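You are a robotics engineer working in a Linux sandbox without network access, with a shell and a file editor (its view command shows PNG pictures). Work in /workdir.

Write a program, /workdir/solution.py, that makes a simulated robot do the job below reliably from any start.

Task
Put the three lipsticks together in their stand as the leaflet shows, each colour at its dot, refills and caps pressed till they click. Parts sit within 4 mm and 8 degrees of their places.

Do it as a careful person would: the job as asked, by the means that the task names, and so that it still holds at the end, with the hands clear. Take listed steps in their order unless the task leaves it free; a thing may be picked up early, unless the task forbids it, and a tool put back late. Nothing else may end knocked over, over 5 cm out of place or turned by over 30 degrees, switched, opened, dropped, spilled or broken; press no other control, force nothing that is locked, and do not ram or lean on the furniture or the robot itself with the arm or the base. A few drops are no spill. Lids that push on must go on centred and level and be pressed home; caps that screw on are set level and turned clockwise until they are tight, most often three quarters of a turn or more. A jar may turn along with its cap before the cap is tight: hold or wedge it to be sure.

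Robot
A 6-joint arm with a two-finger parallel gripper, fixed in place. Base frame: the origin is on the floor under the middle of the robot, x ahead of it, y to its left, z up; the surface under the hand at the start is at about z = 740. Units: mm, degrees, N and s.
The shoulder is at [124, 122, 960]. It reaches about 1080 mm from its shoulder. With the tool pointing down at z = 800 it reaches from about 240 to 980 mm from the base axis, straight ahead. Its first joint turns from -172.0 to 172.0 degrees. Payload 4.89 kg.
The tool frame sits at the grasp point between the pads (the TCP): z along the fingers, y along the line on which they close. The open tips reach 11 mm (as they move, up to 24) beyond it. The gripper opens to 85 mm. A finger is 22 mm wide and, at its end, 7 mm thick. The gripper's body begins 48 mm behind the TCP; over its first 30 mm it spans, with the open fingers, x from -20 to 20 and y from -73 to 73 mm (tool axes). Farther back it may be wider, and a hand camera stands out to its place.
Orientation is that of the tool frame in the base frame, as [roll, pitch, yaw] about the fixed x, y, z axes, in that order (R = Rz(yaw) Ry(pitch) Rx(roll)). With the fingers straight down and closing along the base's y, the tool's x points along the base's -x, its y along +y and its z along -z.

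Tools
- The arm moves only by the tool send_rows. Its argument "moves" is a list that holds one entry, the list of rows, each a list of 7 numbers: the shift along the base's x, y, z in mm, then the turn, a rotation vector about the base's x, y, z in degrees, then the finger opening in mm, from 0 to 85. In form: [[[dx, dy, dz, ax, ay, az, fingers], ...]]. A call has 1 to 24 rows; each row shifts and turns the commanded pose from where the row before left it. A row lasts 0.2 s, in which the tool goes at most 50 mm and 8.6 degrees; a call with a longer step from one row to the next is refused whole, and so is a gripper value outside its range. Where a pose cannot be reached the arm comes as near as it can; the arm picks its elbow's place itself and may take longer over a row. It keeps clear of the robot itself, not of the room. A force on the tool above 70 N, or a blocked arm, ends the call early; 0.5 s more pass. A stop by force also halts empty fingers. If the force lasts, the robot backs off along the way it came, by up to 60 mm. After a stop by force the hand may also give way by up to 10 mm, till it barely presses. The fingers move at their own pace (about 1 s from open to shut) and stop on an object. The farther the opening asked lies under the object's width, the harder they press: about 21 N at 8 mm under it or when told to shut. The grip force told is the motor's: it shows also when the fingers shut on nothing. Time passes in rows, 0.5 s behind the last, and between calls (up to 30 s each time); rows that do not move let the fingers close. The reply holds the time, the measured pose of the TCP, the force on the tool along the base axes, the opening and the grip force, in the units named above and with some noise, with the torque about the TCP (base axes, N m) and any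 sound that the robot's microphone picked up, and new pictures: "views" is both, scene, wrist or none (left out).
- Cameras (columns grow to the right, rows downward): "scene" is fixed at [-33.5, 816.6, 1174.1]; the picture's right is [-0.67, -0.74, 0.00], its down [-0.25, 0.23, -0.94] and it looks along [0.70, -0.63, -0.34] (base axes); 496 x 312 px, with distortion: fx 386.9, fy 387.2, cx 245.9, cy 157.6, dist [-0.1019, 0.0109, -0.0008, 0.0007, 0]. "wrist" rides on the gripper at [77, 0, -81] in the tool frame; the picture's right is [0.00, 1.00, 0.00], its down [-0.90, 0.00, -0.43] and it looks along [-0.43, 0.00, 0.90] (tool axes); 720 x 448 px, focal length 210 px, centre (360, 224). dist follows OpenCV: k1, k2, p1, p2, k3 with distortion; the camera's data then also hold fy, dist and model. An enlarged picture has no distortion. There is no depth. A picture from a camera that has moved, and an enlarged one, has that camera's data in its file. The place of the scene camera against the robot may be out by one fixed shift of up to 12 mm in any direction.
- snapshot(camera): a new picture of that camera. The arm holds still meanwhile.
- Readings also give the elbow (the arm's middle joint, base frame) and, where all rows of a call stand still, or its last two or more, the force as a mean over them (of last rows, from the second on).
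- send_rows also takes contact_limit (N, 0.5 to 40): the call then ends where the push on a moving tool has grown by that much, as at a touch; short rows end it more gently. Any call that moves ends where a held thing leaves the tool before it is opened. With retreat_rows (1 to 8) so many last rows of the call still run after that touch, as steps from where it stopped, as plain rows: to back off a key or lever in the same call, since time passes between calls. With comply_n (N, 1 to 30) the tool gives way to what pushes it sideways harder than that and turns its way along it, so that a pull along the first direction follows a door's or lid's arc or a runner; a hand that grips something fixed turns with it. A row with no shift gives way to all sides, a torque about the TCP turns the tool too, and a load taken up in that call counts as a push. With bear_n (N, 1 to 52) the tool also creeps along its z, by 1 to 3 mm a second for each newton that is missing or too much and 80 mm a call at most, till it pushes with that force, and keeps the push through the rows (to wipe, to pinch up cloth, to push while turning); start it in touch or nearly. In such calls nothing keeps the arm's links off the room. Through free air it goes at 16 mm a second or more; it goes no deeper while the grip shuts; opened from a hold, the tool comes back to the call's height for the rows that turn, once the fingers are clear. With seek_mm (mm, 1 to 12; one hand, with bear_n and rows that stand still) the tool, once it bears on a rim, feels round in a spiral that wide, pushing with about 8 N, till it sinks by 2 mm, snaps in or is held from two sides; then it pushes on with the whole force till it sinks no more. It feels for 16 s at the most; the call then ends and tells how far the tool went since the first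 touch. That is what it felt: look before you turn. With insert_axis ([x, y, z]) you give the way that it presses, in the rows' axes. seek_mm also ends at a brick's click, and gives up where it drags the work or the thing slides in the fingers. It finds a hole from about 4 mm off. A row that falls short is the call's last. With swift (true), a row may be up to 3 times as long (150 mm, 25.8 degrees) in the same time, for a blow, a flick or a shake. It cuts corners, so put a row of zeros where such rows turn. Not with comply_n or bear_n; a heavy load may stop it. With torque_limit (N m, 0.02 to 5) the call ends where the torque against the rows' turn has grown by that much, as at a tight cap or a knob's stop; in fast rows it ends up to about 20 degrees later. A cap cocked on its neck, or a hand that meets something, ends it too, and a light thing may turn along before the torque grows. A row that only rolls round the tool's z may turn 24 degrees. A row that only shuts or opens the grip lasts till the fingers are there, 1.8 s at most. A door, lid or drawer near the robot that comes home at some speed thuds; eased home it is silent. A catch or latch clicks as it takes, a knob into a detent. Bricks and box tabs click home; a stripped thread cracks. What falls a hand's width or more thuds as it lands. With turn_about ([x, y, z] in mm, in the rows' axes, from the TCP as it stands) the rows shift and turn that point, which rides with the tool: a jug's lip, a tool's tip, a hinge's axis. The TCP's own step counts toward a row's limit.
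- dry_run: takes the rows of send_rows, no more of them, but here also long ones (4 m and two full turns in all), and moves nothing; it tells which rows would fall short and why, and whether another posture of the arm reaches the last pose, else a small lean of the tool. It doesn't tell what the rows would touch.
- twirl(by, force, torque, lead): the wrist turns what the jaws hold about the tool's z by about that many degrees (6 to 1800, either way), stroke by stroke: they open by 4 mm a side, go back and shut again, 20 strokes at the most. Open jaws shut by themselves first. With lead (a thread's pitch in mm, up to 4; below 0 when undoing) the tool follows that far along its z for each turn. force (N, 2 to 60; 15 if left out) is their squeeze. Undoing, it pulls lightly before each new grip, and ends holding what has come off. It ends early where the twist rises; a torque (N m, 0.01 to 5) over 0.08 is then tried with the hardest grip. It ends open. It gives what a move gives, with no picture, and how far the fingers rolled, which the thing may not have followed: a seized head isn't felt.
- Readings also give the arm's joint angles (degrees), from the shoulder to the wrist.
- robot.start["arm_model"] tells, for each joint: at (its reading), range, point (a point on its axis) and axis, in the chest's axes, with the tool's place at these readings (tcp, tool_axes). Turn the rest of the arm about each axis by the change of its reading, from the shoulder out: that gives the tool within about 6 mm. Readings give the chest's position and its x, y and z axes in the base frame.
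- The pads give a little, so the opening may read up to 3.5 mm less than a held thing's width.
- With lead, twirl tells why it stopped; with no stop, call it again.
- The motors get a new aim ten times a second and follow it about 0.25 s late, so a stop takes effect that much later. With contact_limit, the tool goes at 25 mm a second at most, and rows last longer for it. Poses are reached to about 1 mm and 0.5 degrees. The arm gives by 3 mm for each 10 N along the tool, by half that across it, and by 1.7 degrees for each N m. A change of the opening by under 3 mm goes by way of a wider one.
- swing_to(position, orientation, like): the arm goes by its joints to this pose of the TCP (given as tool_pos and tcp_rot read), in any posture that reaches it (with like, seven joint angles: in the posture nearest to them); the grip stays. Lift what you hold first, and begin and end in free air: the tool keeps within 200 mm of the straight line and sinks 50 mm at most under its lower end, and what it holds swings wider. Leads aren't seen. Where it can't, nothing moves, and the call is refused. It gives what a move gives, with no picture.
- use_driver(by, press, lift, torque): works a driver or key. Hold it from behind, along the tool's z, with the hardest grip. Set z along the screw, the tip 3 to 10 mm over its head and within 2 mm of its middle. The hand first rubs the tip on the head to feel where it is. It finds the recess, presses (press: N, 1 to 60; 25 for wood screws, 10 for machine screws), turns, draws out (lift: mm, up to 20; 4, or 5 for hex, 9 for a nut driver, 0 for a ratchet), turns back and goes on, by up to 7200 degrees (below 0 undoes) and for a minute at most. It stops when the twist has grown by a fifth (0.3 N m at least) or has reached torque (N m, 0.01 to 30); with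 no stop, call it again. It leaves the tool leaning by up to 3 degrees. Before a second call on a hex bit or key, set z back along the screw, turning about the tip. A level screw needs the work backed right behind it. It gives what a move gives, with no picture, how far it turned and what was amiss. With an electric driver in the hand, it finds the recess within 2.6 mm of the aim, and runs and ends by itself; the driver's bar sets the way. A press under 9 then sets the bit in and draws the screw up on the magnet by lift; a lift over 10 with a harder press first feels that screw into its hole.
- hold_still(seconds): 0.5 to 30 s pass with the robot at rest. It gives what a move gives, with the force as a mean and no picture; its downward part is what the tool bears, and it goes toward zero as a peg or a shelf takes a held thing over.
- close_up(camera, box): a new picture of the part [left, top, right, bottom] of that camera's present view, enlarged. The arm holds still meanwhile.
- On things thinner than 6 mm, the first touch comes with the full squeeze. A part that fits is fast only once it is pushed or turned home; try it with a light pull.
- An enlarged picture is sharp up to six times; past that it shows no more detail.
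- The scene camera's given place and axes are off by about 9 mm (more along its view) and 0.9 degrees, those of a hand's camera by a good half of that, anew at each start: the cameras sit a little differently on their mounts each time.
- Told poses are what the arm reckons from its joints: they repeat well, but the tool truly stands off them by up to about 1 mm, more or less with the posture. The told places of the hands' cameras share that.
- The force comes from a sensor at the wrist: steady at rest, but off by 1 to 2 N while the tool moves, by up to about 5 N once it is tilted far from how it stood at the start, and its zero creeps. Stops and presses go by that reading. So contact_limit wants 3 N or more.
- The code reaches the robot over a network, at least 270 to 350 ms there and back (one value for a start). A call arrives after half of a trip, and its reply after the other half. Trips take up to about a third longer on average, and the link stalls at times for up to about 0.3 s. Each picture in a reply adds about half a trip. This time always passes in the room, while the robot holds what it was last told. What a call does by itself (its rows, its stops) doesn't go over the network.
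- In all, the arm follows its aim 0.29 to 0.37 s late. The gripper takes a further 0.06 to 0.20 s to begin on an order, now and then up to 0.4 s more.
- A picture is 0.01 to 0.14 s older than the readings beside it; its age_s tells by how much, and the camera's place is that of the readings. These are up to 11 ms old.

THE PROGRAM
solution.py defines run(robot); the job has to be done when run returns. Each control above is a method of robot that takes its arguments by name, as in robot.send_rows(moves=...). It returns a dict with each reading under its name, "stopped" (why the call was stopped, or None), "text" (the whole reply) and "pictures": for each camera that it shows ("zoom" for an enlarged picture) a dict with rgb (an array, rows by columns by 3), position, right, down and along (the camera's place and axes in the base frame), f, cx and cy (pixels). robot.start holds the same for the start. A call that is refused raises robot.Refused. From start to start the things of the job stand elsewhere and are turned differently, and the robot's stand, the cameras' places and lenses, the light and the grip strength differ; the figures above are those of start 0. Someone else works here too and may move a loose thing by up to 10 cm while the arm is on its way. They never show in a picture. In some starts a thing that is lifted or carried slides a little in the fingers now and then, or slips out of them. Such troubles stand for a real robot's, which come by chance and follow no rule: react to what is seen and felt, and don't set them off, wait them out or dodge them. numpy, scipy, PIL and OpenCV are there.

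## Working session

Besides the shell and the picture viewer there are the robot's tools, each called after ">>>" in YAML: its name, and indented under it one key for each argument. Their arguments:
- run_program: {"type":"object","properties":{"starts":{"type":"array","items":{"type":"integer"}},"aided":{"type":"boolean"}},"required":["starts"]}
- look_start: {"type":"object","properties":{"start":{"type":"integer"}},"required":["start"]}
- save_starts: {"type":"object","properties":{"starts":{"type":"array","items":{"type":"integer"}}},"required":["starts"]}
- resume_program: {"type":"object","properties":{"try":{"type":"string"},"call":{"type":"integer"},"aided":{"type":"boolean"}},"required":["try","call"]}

Start 0 reads:
clock: 0.0
tool_pos: [500.8, -79.6, 1024.0]
tcp_rot: [-179.9, 0.0, -179.8]
wrist_force: [0.0, 0.0, 0.0]
torque: [0.0, 0.0, 0.0]
opening: 85.1
grip_force: 0.0
joint angles: [-27.6, -6.4, 0.0, 113.6, 107.3, 90.0, -27.8]
elbow: [20.8, 27.8, 1381.9]
chest position: [0.1, 0.3, 960.0]
chest axes: [[1.0, 0.0004, 0.0], [-0.0004, 1.0, 0.0], [0.0, 0.0, 1.0]]
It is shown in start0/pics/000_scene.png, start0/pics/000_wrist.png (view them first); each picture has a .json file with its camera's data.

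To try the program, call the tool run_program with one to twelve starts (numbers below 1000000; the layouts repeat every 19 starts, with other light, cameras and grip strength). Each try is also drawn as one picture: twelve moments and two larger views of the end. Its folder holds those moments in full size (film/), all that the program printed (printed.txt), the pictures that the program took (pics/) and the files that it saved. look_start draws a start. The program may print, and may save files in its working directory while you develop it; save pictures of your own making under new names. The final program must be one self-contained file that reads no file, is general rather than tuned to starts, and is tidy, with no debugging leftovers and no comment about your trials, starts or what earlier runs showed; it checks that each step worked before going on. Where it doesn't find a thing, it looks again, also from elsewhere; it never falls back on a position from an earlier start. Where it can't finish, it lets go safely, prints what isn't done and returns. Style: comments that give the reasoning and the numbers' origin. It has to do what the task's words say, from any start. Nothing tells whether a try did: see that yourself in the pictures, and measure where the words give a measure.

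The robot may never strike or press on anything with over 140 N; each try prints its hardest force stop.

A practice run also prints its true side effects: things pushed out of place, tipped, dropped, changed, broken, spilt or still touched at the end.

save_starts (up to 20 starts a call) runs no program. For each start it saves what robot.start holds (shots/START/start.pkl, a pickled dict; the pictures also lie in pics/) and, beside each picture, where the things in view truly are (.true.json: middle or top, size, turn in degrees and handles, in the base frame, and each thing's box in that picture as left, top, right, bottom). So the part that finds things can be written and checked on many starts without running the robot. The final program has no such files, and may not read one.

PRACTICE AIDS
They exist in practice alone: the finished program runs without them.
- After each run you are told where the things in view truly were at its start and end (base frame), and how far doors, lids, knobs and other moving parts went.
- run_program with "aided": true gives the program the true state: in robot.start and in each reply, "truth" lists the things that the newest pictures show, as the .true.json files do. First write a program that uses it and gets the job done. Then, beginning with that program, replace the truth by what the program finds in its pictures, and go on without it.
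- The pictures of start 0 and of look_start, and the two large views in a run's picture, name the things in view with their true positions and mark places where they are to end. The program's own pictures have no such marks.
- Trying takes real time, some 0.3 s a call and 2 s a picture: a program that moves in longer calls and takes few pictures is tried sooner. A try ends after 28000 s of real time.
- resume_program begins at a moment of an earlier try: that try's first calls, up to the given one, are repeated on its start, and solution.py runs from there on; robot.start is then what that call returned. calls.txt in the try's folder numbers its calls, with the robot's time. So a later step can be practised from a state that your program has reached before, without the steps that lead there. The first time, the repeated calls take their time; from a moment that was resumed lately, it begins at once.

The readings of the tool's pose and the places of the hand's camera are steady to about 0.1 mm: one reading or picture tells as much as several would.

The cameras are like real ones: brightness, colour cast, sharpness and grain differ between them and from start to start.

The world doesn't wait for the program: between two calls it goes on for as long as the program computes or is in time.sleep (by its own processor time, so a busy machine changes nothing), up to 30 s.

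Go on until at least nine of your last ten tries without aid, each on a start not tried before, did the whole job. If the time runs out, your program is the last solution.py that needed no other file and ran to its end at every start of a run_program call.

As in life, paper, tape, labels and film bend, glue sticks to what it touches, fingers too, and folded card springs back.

```bash
cd /workdir && ls -laR . | head -50 && cat start0/pics/*.json && nproc && python3 --version
```

```text
.:
total 16
drwxr-xr-x  4 agent agent 4096 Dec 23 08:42 .
drwxr-xr-x 22 root  root  4096 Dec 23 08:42 ..
drwxr-xr-x  2 agent agent 4096 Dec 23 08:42 pics
drwxr-xr-x  3 agent agent 4096 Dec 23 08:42 start0

./pics:
total 8
drwxr-xr-x 2 agent agent 4096 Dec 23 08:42 .
drwxr-xr-x 4 agent agent 4096 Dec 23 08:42 ..

./start0:
total 12
drwxr-xr-x 3 agent agent 4096 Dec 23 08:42 .
drwxr-xr-x 4 agent agent 4096 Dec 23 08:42 ..
drwxr-xr-x 2 agent agent 4096 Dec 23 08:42 pics

./start0/pics:
total 620
drwxr-xr-x 2 agent agent   4096 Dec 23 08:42 .
drwxr-xr-x 3 agent agent   4096 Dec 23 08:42 ..
-rw-r--r-- 1 agent agent    275 Jan  1  1970 000_scene.json
-rw-r--r-- 1 agent agent 209246 Jan  1  1970 000_scene.png
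-rw-r--r-- 1 agent agent    193 Jan  1  1970 000_wrist.json
-rw-r--r-- 1 agent agent 401726 Jan  1  1970 000_wrist.png
{"position": [-33.5, 816.6, 1174.1], "right": [-0.6742, -0.7385, 0.0], "down": [-0.2497, 0.228, -0.9411], "along": [0.6951, -0.6345, -0.3381], "f": 386.9, "cx": 245.9, "cy": 157.6, "fy": 387.2, "dist": [-0.1019, 0.0109, -0.0008, 0.0007, 0], "model": "radial", "age_s": 0.071}{"position": [423.2, -79.9, 1105.1], "right": [-0.0042, 1.0, -0.0005], "down": [0.9025, 0.004, 0.4305], "along": [0.4305, 0.0014, -0.9025], "f": 209.5, "cx": 360.0, "cy": 224.0, "age_s": 0.043}2
Python 3.13.15
```

View /workdir/start0/pics/000_scene.png

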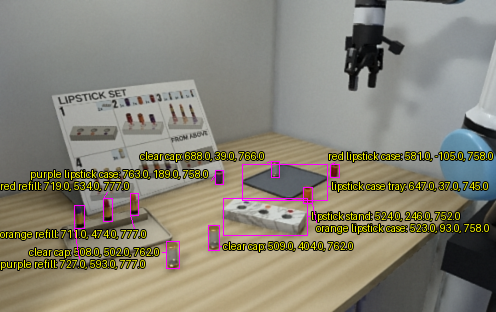

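View /workdir/start0/pics/000_wrist.png

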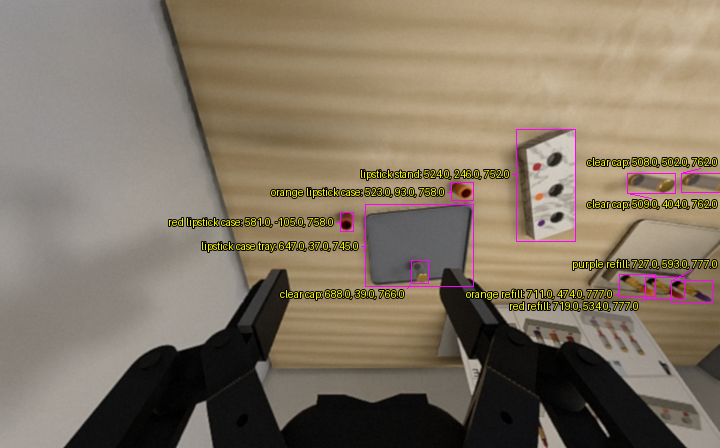

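>>> save_starts:
  starts: [0,1,2,3,4,5,6,7,8,9,10,11,12,13,14,15,16,17,18]

```text
shots/0: start.pkl, pics/000_scene.true.json, pics/000_wrist.true.json
shots/1: start.pkl, pics/000_scene.true.json, pics/000_wrist.true.json
shots/2: start.pkl, pics/000_scene.true.json, pics/000_wrist.true.json
shots/3: start.pkl, pics/000_scene.true.json, pics/000_wrist.true.json
shots/4: start.pkl, pics/000_scene.true.json, pics/000_wrist.true.json
shots/5: start.pkl, pics/000_scene.true.json, pics/000_wrist.true.json
shots/6: start.pkl, pics/000_scene.true.json, pics/000_wrist.true.json
shots/7: start.pkl, pics/000_scene.true.json, pics/000_wrist.true.json
shots/8: start.pkl, pics/000_scene.true.json, pics/000_wrist.true.json
shots/9: start.pkl, pics/000_scene.true.json, pics/000_wrist.true.json
shots/10: start.pkl, pics/000_scene.true.json, pics/000_wrist.true.json
shots/11: start.pkl, pics/000_scene.true.json, pics/000_wrist.true.json
shots/12: start.pkl, pics/000_scene.true.json, pics/000_wrist.true.json
shots/13: start.pkl, pics/000_scene.true.json, pics/000_wrist.true.json
shots/14: start.pkl, pics/000_scene.true.json, pics/000_wrist.true.json
shots/15: start.pkl, pics/000_scene.true.json, pics/000_wrist.true.json
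shots/16: start.pkl, pics/000_scene.true.json, pics/000_wrist.true.json
shots/17: start.pkl, pics/000_scene.true.json, pics/000_wrist.true.json
shots/18: start.pkl, pics/000_scene.true.json, pics/000_wrist.true.json
```

>>> look_start:
  start: 1

```text
clock: 0.0
tool_pos: [451.4, 195.5, 1035.2]
tcp_rot: [-180.0, 0.0, 180.0]
wrist_force: [0.0, 0.0, 0.0]
torque: [0.0, 0.0, 0.0]
opening: 85.1
grip_force: 0.0
joint angles: [8.7, -8.3, 0.0, 113.6, 105.3, 90.0, 8.7]
elbow: [-2.1, -2.0, 1381.1]
chest position: [0.0, 0.1, 959.8]
chest axes: [[1.0, 0.0, 0.0], [0.0, 1.0, 0.0], [0.0, 0.0, 1.0]]
pictures: runs/002_start1/pics/000_scene.png, runs/002_start1/pics/000_wrist.png
```

```bash
cd /workdir && cat shots/0/pics/000_scene.true.json; echo; cat shots/0/pics/000_wrist.true.json; echo; ls shots/0/pics; python3 -c "
import pickle
d=pickle.load(open('shots/0/start.pkl','rb'))
for k,v in d.items():
    if k=='pictures':
        for c,p in v.items():
            print(c,{a:(b if a!='rgb' else b.shape) for a,b in p.items()})
    else: print(k,repr(v))
"; pip list 2>/dev/null
```

```text
{"time_s": 0.0, "things": [{"name": "lipstick stand", "centre": [524.0, 246.0, 752.0], "size": [180.0, 70.0, 24.0], "yaw": 24.0, "tilt": 0, "foot_top_z": [740.0, 764.0], "box": [223, 198, 307, 235]}, {"name": "red lipstick case", "centre": [581.0, -105.0, 758.0], "size": [22.0, 22.0, 36.0], "yaw": 40.0, "tilt": 0, "foot_top_z": [740.0, 776.0], "box": [330, 164, 339, 177]}, {"name": "orange lipstick case", "centre": [523.0, 93.0, 758.0], "size": [22.0, 22.0, 36.0], "yaw": 169.0, "tilt": 0, "foot_top_z": [740.0, 776.0], "box": [303, 187, 312, 203]}, {"name": "purple lipstick case", "centre": [763.0, 189.0, 758.0], "size": [22.0, 22.0, 36.0], "yaw": 153.0, "tilt": 0, "foot_top_z": [740.0, 776.0], "box":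 [215, 170, 223, 184]}, {"name": "red refill", "centre": [719.0, 534.0, 777.0], "size": [16.0, 16.0, 66.0], "yaw": 82.0, "tilt": 0, "foot_top_z": [744.0, 810.0], "box": [103, 198, 112, 221]}, {"name": "clear cap", "centre": [508.0, 502.0, 762.0], "size": [22.0, 22.0, 45.0], "yaw": 15.0, "tilt": 0, "foot_top_z": [740.0, 785.0], "box": [166, 241, 179, 268]}, {"name": "orange refill", "centre": [711.0, 474.0, 777.0], "size": [16.0, 16.0, 66.0], "yaw": 82.0, "tilt": 0, "foot_top_z": [744.0, 810.0], "box": [130, 193, 138, 215]}, {"name": "clear cap", "centre": [509.0, 404.0, 762.0], "size": [22.0, 22.0, 45.0], "yaw": 75.0, "tilt": 0, "foot_top_z": [740.0, 785.0], "box": [208, 225, 219, 250]}, {"name": "purple refill", "centre": [727.0, 593.0, 777.0], "size": [16.0, 16.0, 66.0], "yaw": 82.0, "tilt": 0, "foot_top_z": [744.0, 810.0], "box": [74, 205, 84, 228]}, {"name": "clear cap", "centre": [688.0, 39.0, 766.0], "size": [22.0, 22.0, 45.0], "yaw": -105.0, "tilt": 0, "foot_top_z": [744.0, 789.0], "box": [271, 161, 279, 177]}, {"name": "lipstick case tray", "centre": [647.0, 37.0, 745.0], "size": [200.0, 170.0, 10.0], "yaw": -84.0, "tilt": 0, "foot_top_z": [740.0, 750.0], "box": [242, 164, 327, 200]}]}
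{"time_s": 0.0, "things": [{"name": "lipstick stand", "centre": [524.0, 246.0, 752.0], "size": [180.0, 70.0, 24.0], "yaw": 24.0, "tilt": 0, "foot_top_z": [740.0, 764.0], "box": [516, 129, 575, 241]}, {"name": "red lipstick case", "centre": [581.0, -105.0, 758.0], "size": [22.0, 22.0, 36.0], "yaw": 40.0, "tilt": 0, "foot_top_z": [740.0, 776.0], "box": [340, 212, 353, 231]}, {"name": "orange lipstick case", "centre": [523.0, 93.0, 758.0], "size": [22.0, 22.0, 36.0], "yaw": 169.0, "tilt": 0, "foot_top_z": [740.0, 776.0], "box": [451, 182, 473, 200]}, {"name": "purple lipstick case", "centre": [763.0, 189.0, 758.0], "size": [22.0, 22.0, 36.0], "yaw": 153.0, "tilt": 0, "foot_top_z": [740.0, 776.0]}, {"name": "red refill", "centre": [719.0, 534.0, 777.0], "size": [16.0, 16.0, 66.0], "yaw": 82.0, "tilt": 0, "foot_top_z": [744.0, 810.0], "box": [645, 277, 684, 299]}, {"name": "clear cap", "centre": [508.0, 502.0, 762.0], "size": [22.0, 22.0, 45.0], "yaw": 15.0, "tilt": 0, "foot_top_z": [740.0, 785.0], "box": [681, 173, 720, 192]}, {"name": "orange refill", "centre": [711.0, 474.0, 777.0], "size": [16.0, 16.0, 66.0], "yaw": 82.0, "tilt": 0, "foot_top_z": [744.0, 810.0], "box": [619, 274, 655, 296]}, {"name": "clear cap", "centre": [509.0, 404.0, 762.0], "size": [22.0, 22.0, 45.0], "yaw": 75.0, "tilt": 0, "foot_top_z": [740.0, 785.0], "box": [627, 173, 675, 193]}, {"name": "purple refill", "centre": [727.0, 593.0, 777.0], "size": [16.0, 16.0, 66.0], "yaw": 82.0, "tilt": 0, "foot_top_z": [744.0, 810.0], "box": [671, 280, 712, 302]}, {"name": "clear cap", "centre": [688.0, 39.0, 766.0], "size": [22.0, 22.0, 45.0], "yaw": -105.0, "tilt": 0, "foot_top_z": [744.0, 789.0], "box": [411, 260, 428, 283]}, {"name": "lipstick case tray", "centre": [647.0, 37.0, 745.0], "size": [200.0, 170.0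, 10.0], "yaw": -84.0, "tilt": 0, "foot_top_z": [740.0, 750.0], "box": [365, 204, 473, 286]}]}
000_scene.json
000_scene.png
000_scene.true.json
000_wrist.json
000_wrist.png
000_wrist.true.json
stopped None
text 'clock: 0.0\ntool_pos: [500.8, -79.6, 1024.0]\ntcp_rot: [-179.9, 0.0, -179.8]\nwrist_force: [0.0, 0.0, 0.0]\ntorque: [0.0, 0.0, 0.0]\nopening: 85.1\ngrip_force: 0.0\njoint angles: [-27.6, -6.4, 0.0, 113.6, 107.3, 90.0, -27.8]\nelbow: [20.8, 27.8, 1381.9]\nchest position: [0.1, 0.3, 960.0]\nchest axes: [[1.0, 0.0004, 0.0], [-0.0004, 1.0, 0.0], [0.0, 0.0, 1.0]]'
clock 0.0
tool_pos [500.8, -79.6, 1024.0]
tcp_rot [-179.9, 0.0, -179.8]
wrist_force [0.0, 0.0, 0.0]
torque [0.0, 0.0, 0.0]
opening 85.1
grip_force 0.0
joint angles [-27.6, -6.4, 0.0, 113.6, 107.3, 90.0, -27.8]
elbow [20.8, 27.8, 1381.9]
chest position [0.1, 0.3, 960.0]
chest axes [[1.0, 0.0004, 0.0], [-0.0004, 1.0, 0.0], [0.0, 0.0, 1.0]]
scene {'position': array([ -33.5,  816.6, 1174.1]), 'right': array([-0.6742, -0.7385,  0.    ]), 'down': array([-0.2497,  0.228 , -0.9411]), 'along': array([ 0.6951, -0.6345, -0.3381]), 'f': 386.9, 'cx': 245.9, 'cy': 157.6, 'fy': 387.2, 'dist': array([-0.1019,  0.0109, -0.0008,  0.0007,  0.    ]), 'model': 'radial', 'age_s': 0.071, 'rgb': (312, 496, 3)}
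wrist {'position': array([ 423.2,  -79.9, 1105.1]), 'right': array([-4.2e-03,  1.0e+00, -5.0e-04]), 'down': array([0.9025, 0.004 , 0.4305]), 'along': array([ 0.4305,  0.0014, -0.9025]), 'f': 209.5, 'cx': 360.0, 'cy': 224.0, 'age_s': 0.043, 'rgb': (448, 720, 3)}
arm_model {'at': [-27.64, -6.37, 0.0, 113.62, 107.28, 90.05, -27.77], 'range': [[-170.0, 170.0], [-95.0, 112.0], [0.0, 0.0], [2.0, 164.0], [-66.0, 273.0], [-170.0, 170.0], [-175.0, 175.0]], 'point': [[60.0, 0.0, 0.0], [124.0, 122.3, 0.0], [124.0, 122.3, 0.0], [21.5, 28.1, 422.4], [353.1, -145.6, 306.1], [412.0, -33.1, 306.1], [500.6, -79.6, 206.2]], 'axis': [[0.0, 0.0, 1.0], [0.4639, 0.8859, 0.0], [0.0, 0.0, 0.0], [0.4639, 0.8859, 0.0], [-0.4639, -0.8859, 0.0], [-0.8859, 0.4639, -0.0006], [0.0001, -0.001, -1.0]], 'slides': [False, False, False, False, False, False, False], 'tcp': [500.6, -79.7, 64.2], 'tool_axes': [[-1.0, -0.0024, -0.0001], [-0.0024, 1.0, -0.001], [0.0001, -0.001, -1.0]]}
```

View /workdir/runs/002_start1/pics/000_scene.png

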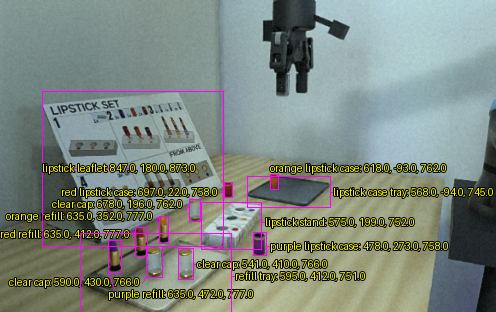

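View /workdir/runs/002_start1/pics/000_wrist.png

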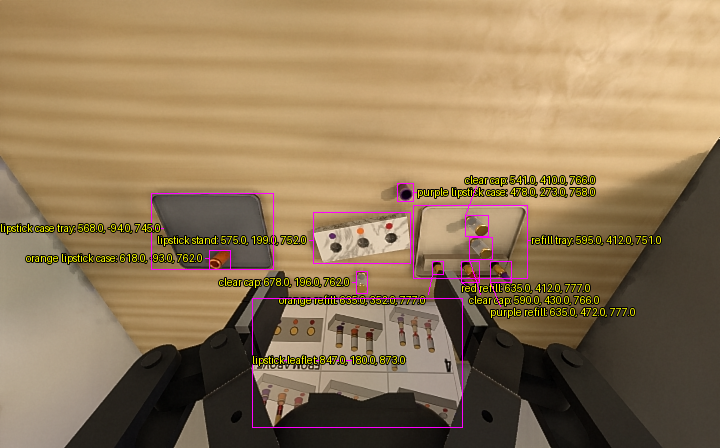

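```bash
cd /workdir && mkdir -p v && cat > sheet.py <<'E'
import pickle, numpy as np, json
from PIL import Image, ImageDraw
for cam,cols,n in (('scene',3,9),('wrist',2,6)):
    for k0 in range(0,19,n):
        ims=[]
        for s in range(k0,min(19,k0+n)):
            d=pickle.load(open(f'shots/{s}/start.pkl','rb'))
            im=Image.fromarray(d['pictures'][cam]['rgb']); ImageDraw.Draw(im).text((5,5),str(s),fill='red'); ims.append(im)
        w,h=ims[0].size
        S=Image.new('RGB',(w*cols,h*((len(ims)+cols-1)//cols)))
        for i,im in enumerate(ims): S.paste(im,(w*(i%cols),h*(i//cols)))
        S.save(f'v/{cam}_{k0}.png')
for s in range(19):
    d=pickle.load(open(f'shots/{s}/start.pkl','rb'))
    T={}
    for c in ('scene','wrist'):
        for t in json.load(open(f'shots/{s}/pics/000_{c}.true.json'))['things']:
            T[(t['name'],tuple(t['centre']))]=t
    print('START',s,d['tool_pos'],d['tcp_rot'],'scene',d['pictures']['scene']['position'],'sh',d['arm_model']['point'][1],d['chest position'])
    for k in sorted(T): t=T[k]; print('   ',t['name'],t['centre'],t['size'],t['yaw'],t['tilt'],t['foot_top_z'])
E
python3 sheet.py
```

```text
START 0 [500.8, -79.6, 1024.0] [-179.9, 0.0, -179.8] scene [ -33.5  816.6 1174.1] sh [124.0, 122.3, 0.0] [0.1, 0.3, 960.0]
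    clear cap [508.0, 502.0, 762.0] [22.0, 22.0, 45.0] 15.0 0 [740.0, 785.0]
    clear cap [509.0, 404.0, 762.0] [22.0, 22.0, 45.0] 75.0 0 [740.0, 785.0]
    clear cap [688.0, 39.0, 766.0] [22.0, 22.0, 45.0] -105.0 0 [744.0, 789.0]
    lipstick case tray [647.0, 37.0, 745.0] [200.0, 170.0, 10.0] -84.0 0 [740.0, 750.0]
    lipstick stand [524.0, 246.0, 752.0] [180.0, 70.0, 24.0] 24.0 0 [740.0, 764.0]
    orange lipstick case [523.0, 93.0, 758.0] [22.0, 22.0, 36.0] 169.0 0 [740.0, 776.0]
    orange refill [711.0, 474.0, 777.0] [16.0, 16.0, 66.0] 82.0 0 [744.0, 810.0]
    purple lipstick case [763.0, 189.0, 758.0] [22.0, 22.0, 36.0] 153.0 0 [740.0, 776.0]
    purple refill [727.0, 593.0, 777.0] [16.0, 16.0, 66.0] 82.0 0 [744.0, 810.0]
    red lipstick case [581.0, -105.0, 758.0] [22.0, 22.0, 36.0] 40.0 0 [740.0, 776.0]
    red refill [719.0, 534.0, 777.0] [16.0, 16.0, 66.0] 82.0 0 [744.0, 810.0]
START 1 [451.4, 195.5, 1035.2] [-180.0, 0.0, 180.0] scene [ 195.5  858.3 1066.4] sh [39.1, 136.4, 0.0] [0.0, 0.1, 959.8]
    clear cap [541.0, 410.0, 766.0] [22.0, 22.0, 45.0] 0.0 0 [744.0, 789.0]
    clear cap [590.0, 430.0, 766.0] [22.0, 22.0, 45.0] 137.0 0 [744.0, 789.0]
    clear cap [678.0, 196.0, 762.0] [22.0, 22.0, 45.0] -161.0 0 [740.0, 785.0]
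    lipstick case tray [568.0, -94.0, 745.0] [200.0, 170.0, 10.0] -91.0 0 [740.0, 750.0]
    lipstick leaflet [847.0, 180.0, 873.0] [420.0, 193.0, 265.0] -92.0 0 [740.0, 1005.0]
    lipstick stand [575.0, 199.0, 752.0] [180.0, 70.0, 24.0] -79.0 0 [740.0, 764.0]
    orange lipstick case [618.0, -93.0, 762.0] [22.0, 22.0, 36.0] -16.0 0 [744.0, 780.0]
    orange refill [635.0, 352.0, 777.0] [16.0, 16.0, 66.0] 90.0 0 [744.0, 810.0]
    purple lipstick case [478.0, 273.0, 758.0] [22.0, 22.0, 36.0] 159.0 0 [740.0, 776.0]
    purple refill [635.0, 472.0, 777.0] [16.0, 16.0, 66.0] 90.0 0 [744.0, 810.0]
    red lipstick case [697.0, 22.0, 758.0] [22.0, 22.0, 36.0] -38.0 0 [740.0, 776.0]
    red refill [635.0, 412.0, 777.0] [16.0, 16.0, 66.0] 90.0 0 [744.0, 810.0]
    refill tray [595.0, 412.0, 751.0] [200.0, 170.0, 22.0] -90.0 0 [740.0, 762.0]
START 2 [-16.6, 458.1, 1058.4] [180.0, 0.0, 180.0] scene [-680.1  -37.4 1318.2] sh [-76.9, 17.4, 0.0] [-0.0, 0.1, 959.9]
    clear cap [167.0, 507.0, 762.0] [22.0, 22.0, 45.0] 123.0 0 [740.0, 785.0]
    clear cap [255.0, 565.0, 762.0] [22.0, 22.0, 45.0] 68.0 0 [740.0, 785.0]
    clear cap [737.0, 745.0, 762.0] [22.0, 22.0, 45.0] -177.0 0 [740.0, 785.0]
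    lipstick stand [388.0, 640.0, 752.0] [180.0, 70.0, 24.0] -42.0 0 [740.0, 764.0]
    orange lipstick case [397.0, 495.0, 758.0] [22.0, 22.0, 36.0] 40.0 0 [740.0, 776.0]
    orange refill [170.0, 680.0, 777.0] [16.0, 16.0, 66.0] -176.0 0 [744.0, 810.0]
    purple lipstick case [533.0, 514.0, 758.0] [22.0, 22.0, 36.0] 127.0 0 [740.0, 776.0]
    purple refill [50.0, 671.0, 777.0] [16.0, 16.0, 66.0] -176.0 0 [744.0, 810.0]
    red lipstick case [554.0, 777.0, 758.0] [22.0, 22.0, 36.0] 134.0 0 [740.0, 776.0]
    red refill [110.0, 675.0, 777.0] [16.0, 16.0, 66.0] -176.0 0 [744.0, 810.0]
    refill tray [113.0, 636.0, 751.0] [200.0, 170.0, 22.0] 4.0 0 [740.0, 762.0]
START 3 [512.1, 282.5, 1074.2] [-180.0, 0.0, 180.0] scene [ 140.6  688.9 1176. ] sh [18.6, 131.6, 0.0] [-0.2, -0.1, 960.0]
    clear cap [577.0, 61.0, 766.0] [22.0, 22.0, 45.0] 72.0 0 [744.0, 789.0]
    clear cap [651.0, -361.0, 766.0] [22.0, 22.0, 45.0] -76.0 0 [744.0, 789.0]
    clear cap [689.0, 225.0, 762.0] [22.0, 22.0, 45.0] 84.0 0 [740.0, 785.0]
    lipstick stand [609.0, -99.0, 752.0] [180.0, 70.0, 24.0] -4.0 0 [740.0, 764.0]
    orange lipstick case [473.0, -397.0, 758.0] [22.0, 22.0, 36.0] -129.0 0 [740.0, 776.0]
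    orange refill [635.0, 52.0, 777.0] [16.0, 16.0, 66.0] 90.0 0 [744.0, 810.0]
    purple lipstick case [460.0, -284.0, 758.0] [22.0, 22.0, 36.0] 154.0 0 [740.0, 776.0]
    purple refill [635.0, 172.0, 777.0] [16.0, 16.0, 66.0] 90.0 0 [744.0, 810.0]
    red lipstick case [467.0, -90.0, 758.0] [22.0, 22.0, 36.0] -141.0 0 [740.0, 776.0]
    red refill [635.0, 112.0, 777.0] [16.0, 16.0, 66.0] 90.0 0 [744.0, 810.0]
    refill tray [595.0, 112.0, 751.0] [200.0, 170.0, 22.0] -90.0 0 [740.0, 762.0]
START 4 [341.6, 297.3, 1052.3] [180.0, 0.0, 180.0] scene [ -29.3 1101.5 1295.6] sh [-3.6, 122.5, 0.0] [-0.0, -0.1, 959.9]
    clear cap [519.0, 484.0, 762.0] [22.0, 22.0, 45.0] -62.0 0 [740.0, 785.0]
    clear cap [643.0, 403.0, 766.0] [22.0, 22.0, 45.0] 28.0 0 [744.0, 789.0]
    clear cap [684.0, 48.0, 766.0] [22.0, 22.0, 45.0] -56.0 0 [744.0, 789.0]
    lipstick stand [656.0, 220.0, 752.0] [180.0, 70.0, 24.0] -95.0 0 [740.0, 764.0]
    orange lipstick case [660.0, -77.0, 762.0] [22.0, 22.0, 36.0] 19.0 0 [744.0, 780.0]
    orange refill [685.0, 402.0, 777.0] [16.0, 16.0, 66.0] 90.0 0 [744.0, 810.0]
    purple lipstick case [543.0, 284.0, 758.0] [22.0, 22.0, 36.0] 131.0 0 [740.0, 776.0]
    purple refill [685.0, 522.0, 777.0] [16.0, 16.0, 66.0] 90.0 0 [744.0, 810.0]
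    red lipstick case [614.0, -139.0, 758.0] [22.0, 22.0, 36.0] 151.0 0 [740.0, 776.0]
    red refill [685.0, 462.0, 777.0] [16.0, 16.0, 66.0] 90.0 0 [744.0, 810.0]
START 5 [543.4, 134.3, 1027.7] [180.0, 0.0, -179.9] scene [ 293.1 1047.4 1083.9] sh [59.9, 138.0, 0.0] [-0.0, -0.1, 960.1]
    clear cap [531.0, 615.0, 762.0] [22.0, 22.0, 45.0] -158.0 0 [740.0, 785.0]
    clear cap [640.0, 61.0, 766.0] [22.0, 22.0, 45.0] 82.0 0 [744.0, 789.0]
    clear cap [649.0, 482.0, 766.0] [22.0, 22.0, 45.0] 88.0 0 [744.0, 789.0]
    lipstick case tray [604.0, 60.0, 745.0] [200.0, 170.0, 10.0] -83.0 0 [740.0, 750.0]
    lipstick stand [667.0, 345.0, 752.0] [180.0, 70.0, 24.0] -104.0 0 [740.0, 764.0]
    orange lipstick case [758.0, 391.0, 758.0] [22.0, 22.0, 36.0] -53.0 0 [740.0, 776.0]
    orange refill [704.0, 500.0, 777.0] [16.0, 16.0, 66.0] 91.0 0 [744.0, 810.0]
    purple lipstick case [779.0, 76.0, 758.0] [22.0, 22.0, 36.0] 150.0 0 [740.0, 776.0]
    purple refill [701.0, 620.0, 777.0] [16.0, 16.0, 66.0] 91.0 0 [744.0, 810.0]
    red lipstick case [551.0, 382.0, 758.0] [22.0, 22.0, 36.0] -52.0 0 [740.0, 776.0]
    red refill [703.0, 560.0, 777.0] [16.0, 16.0, 66.0] 91.0 0 [744.0, 810.0]
START 6 [-95.5, 547.1, 1019.8] [179.9, 0.1, -180.0] scene [ 986.3 -126.1 1296.6] sh [-77.9, -5.5, 0.0] [-0.0, 0.1, 960.1]
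    clear cap [108.0, 591.0, 766.0] [22.0, 22.0, 45.0] -111.0 0 [744.0, 789.0]
    clear cap [275.0, 487.0, 762.0] [22.0, 22.0, 45.0] -109.0 0 [740.0, 785.0]
    clear cap [591.0, 720.0, 762.0] [22.0, 22.0, 45.0] 95.0 0 [740.0, 785.0]
    lipstick stand [469.0, 520.0, 752.0] [180.0, 70.0, 24.0] -103.0 0 [740.0, 764.0]
    orange lipstick case [327.0, 528.0, 758.0] [22.0, 22.0, 36.0] -37.0 0 [740.0, 776.0]
    orange refill [203.0, 634.0, 777.0] [16.0, 16.0, 66.0] 178.0 0 [744.0, 810.0]
    purple lipstick case [755.0, 621.0, 762.0] [22.0, 22.0, 36.0] -5.0 0 [744.0, 780.0]
    purple refill [83.0, 639.0, 777.0] [16.0, 16.0, 66.0] 178.0 0 [744.0, 810.0]
    red lipstick case [857.0, 593.0, 758.0] [22.0, 22.0, 36.0] -155.0 0 [740.0, 776.0]
    red refill [143.0, 637.0, 777.0] [16.0, 16.0, 66.0] 178.0 0 [744.0, 810.0]
    refill tray [142.0, 597.0, 751.0] [200.0, 170.0, 22.0] -2.0 0 [740.0, 762.0]
START 7 [462.4, -450.6, 1092.2] [180.0, 0.0, -179.9] scene [ 218.8  387.1 1227. ] sh [180.8, 66.8, 0.0] [0.0, 0.1, 959.9]
    clear cap [459.0, -88.0, 762.0] [22.0, 22.0, 45.0] 157.0 0 [740.0, 785.0]
    clear cap [633.0, -57.0, 766.0] [22.0, 22.0, 45.0] 180.0 0 [744.0, 789.0]
    clear cap [665.0, -526.0, 766.0] [22.0, 22.0, 45.0] -34.0 0 [744.0, 789.0]
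    lipstick case tray [577.0, -573.0, 745.0] [200.0, 170.0, 10.0] -112.0 0 [740.0, 750.0]
    lipstick stand [499.0, -340.0, 752.0] [180.0, 70.0, 24.0] 170.0 0 [740.0, 764.0]
    orange lipstick case [650.0, -386.0, 758.0] [22.0, 22.0, 36.0] -167.0 0 [740.0, 776.0]
    orange refill [682.0, -133.0, 777.0] [16.0, 16.0, 66.0] 95.0 0 [744.0, 810.0]
    purple lipstick case [714.0, -355.0, 758.0] [22.0, 22.0, 36.0] -64.0 0 [740.0, 776.0]
    purple refill [672.0, -13.0, 777.0] [16.0, 16.0, 66.0] 95.0 0 [744.0, 810.0]
    red lipstick case [638.0, -268.0, 758.0] [22.0, 22.0, 36.0] -36.0 0 [740.0, 776.0]
    red refill [677.0, -73.0, 777.0] [16.0, 16.0, 66.0] 95.0 0 [744.0, 810.0]
START 8 [393.4, 181.1, 1086.2] [180.0, 0.0, -180.0] scene [  54.3  880.1 1235.2] sh [41.2, 136.7, 0.0] [0.1, -0.0, 960.1]
    clear cap [471.0, 452.0, 762.0] [22.0, 22.0, 45.0] 84.0 0 [740.0, 785.0]
    clear cap [491.0, 543.0, 762.0] [22.0, 22.0, 45.0] -101.0 0 [740.0, 785.0]
    clear cap [719.0, -25.0, 762.0] [22.0, 22.0, 45.0] -145.0 0 [740.0, 785.0]
    lipstick case tray [589.0, 37.0, 745.0] [200.0, 170.0, 10.0] -91.0 0 [740.0, 750.0]
    lipstick stand [552.0, 337.0, 752.0] [180.0, 70.0, 24.0] 177.0 0 [740.0, 764.0]
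    orange lipstick case [700.0, 228.0, 758.0] [22.0, 22.0, 36.0] -11.0 0 [740.0, 776.0]
    orange refill [676.0, 464.0, 777.0] [16.0, 16.0, 66.0] 100.0 0 [744.0, 810.0]
    purple lipstick case [586.0, 114.0, 762.0] [22.0, 22.0, 36.0] 0.0 0 [744.0, 780.0]
    purple refill [654.0, 582.0, 777.0] [16.0, 16.0, 66.0] 100.0 0 [744.0, 810.0]
    red lipstick case [597.0, -28.0, 762.0] [22.0, 22.0, 36.0] -140.0 0 [744.0, 780.0]
    red refill [665.0, 523.0, 777.0] [16.0, 16.0, 66.0] 100.0 0 [744.0, 810.0]
START 9 [615.7, 11.9, 1068.3] [-179.9, 0.1, -180.0] scene [  91.8  851.  1251.4] sh [90.4, 134.6, 0.0] [0.1, -0.3, 960.0]
    clear cap [537.0, 351.0, 762.0] [22.0, 22.0, 45.0] 142.0 0 [740.0, 785.0]
    clear cap [587.0, 494.0, 766.0] [22.0, 22.0, 45.0] -164.0 0 [744.0, 789.0]
    clear cap [663.0, 178.0, 762.0] [22.0, 22.0, 45.0] -144.0 0 [740.0, 785.0]
    lipstick case tray [605.0, 5.0, 745.0] [200.0, 170.0, 10.0] -91.0 0 [740.0, 750.0]
    lipstick leaflet [832.0, 231.0, 873.0] [420.0, 193.0, 265.0] -83.0 0 [740.0, 1005.0]
    lipstick stand [586.0, 219.0, 752.0] [180.0, 70.0, 24.0] 83.0 0 [740.0, 764.0]
    orange lipstick case [490.0, 216.0, 758.0] [22.0, 22.0, 36.0] -117.0 0 [740.0, 776.0]
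    orange refill [634.0, 410.0, 777.0] [16.0, 16.0, 66.0] 89.0 0 [744.0, 810.0]
    purple lipstick case [611.0, 52.0, 762.0] [22.0, 22.0, 36.0] 67.0 0 [744.0, 780.0]
    purple refill [636.0, 530.0, 777.0] [16.0, 16.0, 66.0] 89.0 0 [744.0, 810.0]
    red lipstick case [654.0, -130.0, 758.0] [22.0, 22.0, 36.0] -177.0 0 [740.0, 776.0]
    red refill [635.0, 470.0, 777.0] [16.0, 16.0, 66.0] 89.0 0 [744.0, 810.0]
START 10 [344.4, 528.7, 1036.4] [-180.0, 0.0, 180.0] scene [-733.4  557.4 1117.2] sh [-43.9, 90.8, 0.0] [-0.1, 0.2, 960.0]
    clear cap [284.0, 630.0, 762.0] [22.0, 22.0, 45.0] -83.0 0 [740.0, 785.0]
    clear cap [284.0, 723.0, 766.0] [22.0, 22.0, 45.0] 74.0 0 [744.0, 789.0]
    clear cap [700.0, 334.0, 766.0] [22.0, 22.0, 45.0] -170.0 0 [744.0, 789.0]
    lipstick case tray [637.0, 363.0, 745.0] [200.0, 170.0, 10.0] -42.0 0 [740.0, 750.0]
    lipstick leaflet [670.0, 720.0, 873.0] [420.0, 193.0, 265.0] -37.0 0 [740.0, 1005.0]
    lipstick stand [451.0, 473.0, 752.0] [180.0, 70.0, 24.0] -134.0 0 [740.0, 764.0]
    orange lipstick case [687.0, 189.0, 758.0] [22.0, 22.0, 36.0] -150.0 0 [740.0, 776.0]
    orange refill [412.0, 698.0, 777.0] [16.0, 16.0, 66.0] 135.0 0 [744.0, 810.0]
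    purple lipstick case [499.0, 594.0, 758.0] [22.0, 22.0, 36.0] -29.0 0 [740.0, 776.0]
    purple refill [327.0, 783.0, 777.0] [16.0, 16.0, 66.0] 135.0 0 [744.0, 810.0]
    red lipstick case [602.0, 549.0, 758.0] [22.0, 22.0, 36.0] 8.0 0 [740.0, 776.0]
    red refill [370.0, 740.0, 777.0] [16.0, 16.0, 66.0] 135.0 0 [744.0, 810.0]
    refill tray [342.0, 712.0, 751.0] [200.0, 170.0, 22.0] -45.0 0 [740.0, 762.0]
START 11 [285.6, 345.8, 1059.6] [-180.0, 0.0, -179.9] scene [  68.7 1288.8 1359.7] sh [-24.9, 108.8, 0.0] [0.0, -0.1, 960.0]
    clear cap [477.0, 514.0, 762.0] [22.0, 22.0, 45.0] 139.0 0 [740.0, 785.0]
    clear cap [604.0, 516.0, 766.0] [22.0, 22.0, 45.0] -47.0 0 [744.0, 789.0]
    clear cap [714.0, 338.0, 762.0] [22.0, 22.0, 45.0] -8.0 0 [740.0, 785.0]
    lipstick stand [560.0, 326.0, 752.0] [180.0, 70.0, 24.0] -175.0 0 [740.0, 764.0]
    orange lipstick case [580.0, 427.0, 758.0] [22.0, 22.0, 36.0] 41.0 0 [740.0, 776.0]
    orange refill [642.0, 506.0, 777.0] [16.0, 16.0, 66.0] 92.0 0 [744.0, 810.0]
    purple lipstick case [547.0, 164.0, 762.0] [22.0, 22.0, 36.0] -108.0 0 [744.0, 780.0]
    purple refill [637.0, 626.0, 777.0] [16.0, 16.0, 66.0] 92.0 0 [744.0, 810.0]
    red lipstick case [653.0, 23.0, 762.0] [22.0, 22.0, 36.0] 71.0 0 [744.0, 780.0]
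    red refill [640.0, 566.0, 777.0] [16.0, 16.0, 66.0] 92.0 0 [744.0, 810.0]
START 12 [253.1, 518.5, 1055.5] [-180.0, 0.0, 180.0] scene [ -78.9  779.6 1128.6] sh [-53.8, 78.1, 0.0] [-0.1, -0.1, 959.9]
    clear cap [494.0, 454.0, 762.0] [22.0, 22.0, 45.0] -148.0 0 [740.0, 785.0]
    clear cap [543.0, 511.0, 762.0] [22.0, 22.0, 45.0] -23.0 0 [740.0, 785.0]
    clear cap [726.0, -25.0, 766.0] [22.0, 22.0, 45.0] -143.0 0 [744.0, 789.0]
    lipstick stand [583.0, 288.0, 752.0] [180.0, 70.0, 24.0] 120.0 0 [740.0, 764.0]
    orange lipstick case [616.0, 143.0, 762.0] [22.0, 22.0, 36.0] -175.0 0 [744.0, 780.0]
    orange refill [700.0, 468.0, 777.0] [16.0, 16.0, 66.0] 87.0 0 [744.0, 810.0]
    purple lipstick case [506.0, 135.0, 758.0] [22.0, 22.0, 36.0] -75.0 0 [740.0, 776.0]
    purple refill [707.0, 587.0, 777.0] [16.0, 16.0, 66.0] 87.0 0 [744.0, 810.0]
    red lipstick case [553.0, -93.0, 758.0] [22.0, 22.0, 36.0] -157.0 0 [740.0, 776.0]
    red refill [704.0, 528.0, 777.0] [16.0, 16.0, 66.0] 87.0 0 [744.0, 810.0]
START 13 [349.9, 509.2, 1057.1] [-180.0, 0.0, 180.0] scene [  -5.9  803.7 1151.1] sh [-41.1, 93.9, 0.0] [0.1, -0.0, 960.1]
    clear cap [443.0, 434.0, 762.0] [22.0, 22.0, 45.0] -78.0 0 [740.0, 785.0]
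    clear cap [632.0, 517.0, 766.0] [22.0, 22.0, 45.0] -160.0 0 [744.0, 789.0]
    clear cap [770.0, -119.0, 762.0] [22.0, 22.0, 45.0] 133.0 0 [740.0, 785.0]
    lipstick stand [561.0, 157.0, 752.0] [180.0, 70.0, 24.0] 5.0 0 [740.0, 764.0]
    orange lipstick case [744.0, 145.0, 758.0] [22.0, 22.0, 36.0] 125.0 0 [740.0, 776.0]
    orange refill [699.0, 381.0, 777.0] [16.0, 16.0, 66.0] 93.0 0 [744.0, 810.0]
    purple lipstick case [540.0, 262.0, 758.0] [22.0, 22.0, 36.0] -9.0 0 [740.0, 776.0]
    purple refill [692.0, 501.0, 777.0] [16.0, 16.0, 66.0] 93.0 0 [744.0, 810.0]
    red lipstick case [508.0, -45.0, 758.0] [22.0, 22.0, 36.0] -113.0 0 [740.0, 776.0]
    red refill [695.0, 441.0, 777.0] [16.0, 16.0, 66.0] 93.0 0 [744.0, 810.0]
START 14 [338.2, 405.9, 993.0] [-180.0, 0.0, -179.9] scene [-232.4  930.8 1112.8] sh [-28.3, 106.1, 0.0] [-0.1, 0.1, 960.1]
    clear cap [667.0, 293.0, 766.0] [22.0, 22.0, 45.0] 165.0 0 [744.0, 789.0]
    clear cap [677.0, 199.0, 766.0] [22.0, 22.0, 45.0] -53.0 0 [744.0, 789.0]
    clear cap [831.0, -296.0, 762.0] [22.0, 22.0, 45.0] -159.0 0 [740.0, 785.0]
    lipstick stand [682.0, -29.0, 752.0] [180.0, 70.0, 24.0] 160.0 0 [740.0, 764.0]
    orange lipstick case [589.0, 65.0, 758.0] [22.0, 22.0, 36.0] -71.0 0 [740.0, 776.0]
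    orange refill [729.0, 203.0, 777.0] [16.0, 16.0, 66.0] 101.0 0 [744.0, 810.0]
    purple lipstick case [764.0, -163.0, 762.0] [22.0, 22.0, 36.0] -43.0 0 [744.0, 780.0]
    purple refill [707.0, 321.0, 777.0] [16.0, 16.0, 66.0] 101.0 0 [744.0, 810.0]
    red lipstick case [637.0, -393.0, 758.0] [22.0, 22.0, 36.0] -167.0 0 [740.0, 776.0]
    red refill [718.0, 262.0, 777.0] [16.0, 16.0, 66.0] 101.0 0 [744.0, 810.0]
START 15 [603.4, -2.4, 1051.8] [-180.0, 0.0, 180.0] scene [  22.3 1123.8 1347.8] sh [94.7, 133.6, 0.0] [0.0, 0.2, 960.1]
    clear cap [526.0, 412.0, 766.0] [22.0, 22.0, 45.0] -158.0 0 [744.0, 789.0]
    clear cap [537.0, 502.0, 766.0] [22.0, 22.0, 45.0] -172.0 0 [744.0, 789.0]
    clear cap [672.0, 95.0, 762.0] [22.0, 22.0, 45.0] 18.0 0 [740.0, 785.0]
    lipstick case tray [555.0, -41.0, 745.0] [200.0, 170.0, 10.0] -95.0 0 [740.0, 750.0]
    lipstick leaflet [828.0, 210.0, 873.0] [420.0, 193.0, 265.0] -94.0 0 [740.0, 1005.0]
    lipstick stand [587.0, 180.0, 752.0] [180.0, 70.0, 24.0] 79.0 0 [740.0, 764.0]
    orange lipstick case [734.0, -156.0, 758.0] [22.0, 22.0, 36.0] 68.0 0 [740.0, 776.0]
    orange refill [631.0, 381.0, 777.0] [16.0, 16.0, 66.0] 83.0 0 [744.0, 810.0]
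    purple lipstick case [498.0, -204.0, 758.0] [22.0, 22.0, 36.0] 138.0 0 [740.0, 776.0]
    purple refill [646.0, 500.0, 777.0] [16.0, 16.0, 66.0] 83.0 0 [744.0, 810.0]
    red lipstick case [625.0, -29.0, 762.0] [22.0, 22.0, 36.0] -103.0 0 [744.0, 780.0]
    red refill [638.0, 441.0, 777.0] [16.0, 16.0, 66.0] 83.0 0 [744.0, 810.0]
START 16 [436.3, 432.1, 1076.4] [-180.0, 0.0, -180.0] scene [  -5.   820.6 1055.3] sh [-20.0, 112.5, 0.0] [-0.1, -0.0, 959.9]
    clear cap [547.0, 440.0, 762.0] [22.0, 22.0, 45.0] -134.0 0 [740.0, 785.0]
    clear cap [630.0, 575.0, 762.0] [22.0, 22.0, 45.0] 96.0 0 [740.0, 785.0]
    clear cap [782.0, -68.0, 762.0] [22.0, 22.0, 45.0] -61.0 0 [740.0, 785.0]
    lipstick stand [564.0, 202.0, 752.0] [180.0, 70.0, 24.0] 171.0 0 [740.0, 764.0]
    orange lipstick case [617.0, -149.0, 758.0] [22.0, 22.0, 36.0] -29.0 0 [740.0, 776.0]
    orange refill [685.0, 402.0, 777.0] [16.0, 16.0, 66.0] 90.0 0 [744.0, 810.0]
    purple lipstick case [515.0, 21.0, 758.0] [22.0, 22.0, 36.0] -20.0 0 [740.0, 776.0]
    purple refill [685.0, 522.0, 777.0] [16.0, 16.0, 66.0] 90.0 0 [744.0, 810.0]
    red lipstick case [550.0, 93.0, 758.0] [22.0, 22.0, 36.0] 118.0 0 [740.0, 776.0]
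    red refill [685.0, 462.0, 777.0] [16.0, 16.0, 66.0] 90.0 0 [744.0, 810.0]
    refill tray [645.0, 462.0, 751.0] [200.0, 170.0, 22.0] -90.0 0 [740.0, 762.0]
START 17 [379.8, 461.1, 983.9] [-180.0, 0.0, -179.9] scene [  77.2 1092.5 1223.1] sh [-31.3, 103.5, 0.0] [-0.1, -0.1, 960.0]
    clear cap [573.0, 727.0, 762.0] [22.0, 22.0, 45.0] 54.0 0 [740.0, 785.0]
    clear cap [586.0, 586.0, 766.0] [22.0, 22.0, 45.0] -116.0 0 [744.0, 789.0]
    clear cap [729.0, 61.0, 762.0] [22.0, 22.0, 45.0] -77.0 0 [740.0, 785.0]
    lipstick stand [613.0, 334.0, 752.0] [180.0, 70.0, 24.0] -79.0 0 [740.0, 764.0]
    orange lipstick case [499.0, 74.0, 758.0] [22.0, 22.0, 36.0] 168.0 0 [740.0, 776.0]
    orange refill [634.0, 499.0, 777.0] [16.0, 16.0, 66.0] 92.0 0 [744.0, 810.0]
    purple lipstick case [657.0, 51.0, 762.0] [22.0, 22.0, 36.0] -18.0 0 [744.0, 780.0]
    purple refill [629.0, 619.0, 777.0] [16.0, 16.0, 66.0] 92.0 0 [744.0, 810.0]
    red lipstick case [491.0, 335.0, 758.0] [22.0, 22.0, 36.0] 39.0 0 [740.0, 776.0]
    red refill [632.0, 559.0, 777.0] [16.0, 16.0, 66.0] 92.0 0 [744.0, 810.0]
    refill tray [592.0, 557.0, 751.0] [200.0, 170.0, 22.0] -88.0 0 [740.0, 762.0]
START 18 [344.4, 449.3, 1018.6] [180.0, 0.0, -179.9] scene [-209.1  942.6 1362.1] sh [-34.1, 100.9, 0.0] [0.2, 0.0, 959.9]
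    clear cap [458.0, 380.0, 762.0] [22.0, 22.0, 45.0] -42.0 0 [740.0, 785.0]
    clear cap [475.0, 304.0, 762.0] [22.0, 22.0, 45.0] -100.0 0 [740.0, 785.0]
    clear cap [665.0, 80.0, 762.0] [22.0, 22.0, 45.0] -86.0 0 [740.0, 785.0]
    lipstick stand [576.0, 156.0, 752.0] [180.0, 70.0, 24.0] -7.0 0 [740.0, 764.0]
    orange lipstick case [582.0, 68.0, 758.0] [22.0, 22.0, 36.0] 73.0 0 [740.0, 776.0]
    orange refill [642.0, 366.0, 777.0] [16.0, 16.0, 66.0] 85.0 0 [744.0, 810.0]
    purple lipstick case [475.0, -91.0, 758.0] [22.0, 22.0, 36.0] 143.0 0 [740.0, 776.0]
    purple refill [653.0, 486.0, 777.0] [16.0, 16.0, 66.0] 85.0 0 [744.0, 810.0]
    red lipstick case [671.0, -178.0, 758.0] [22.0, 22.0, 36.0] 67.0 0 [740.0, 776.0]
    red refill [647.0, 426.0, 777.0] [16.0, 16.0, 66.0] 85.0 0 [744.0, 810.0]
    refill tray [608.0, 430.0, 751.0] [200.0, 170.0, 22.0] -95.0 0 [740.0, 762.0]
```

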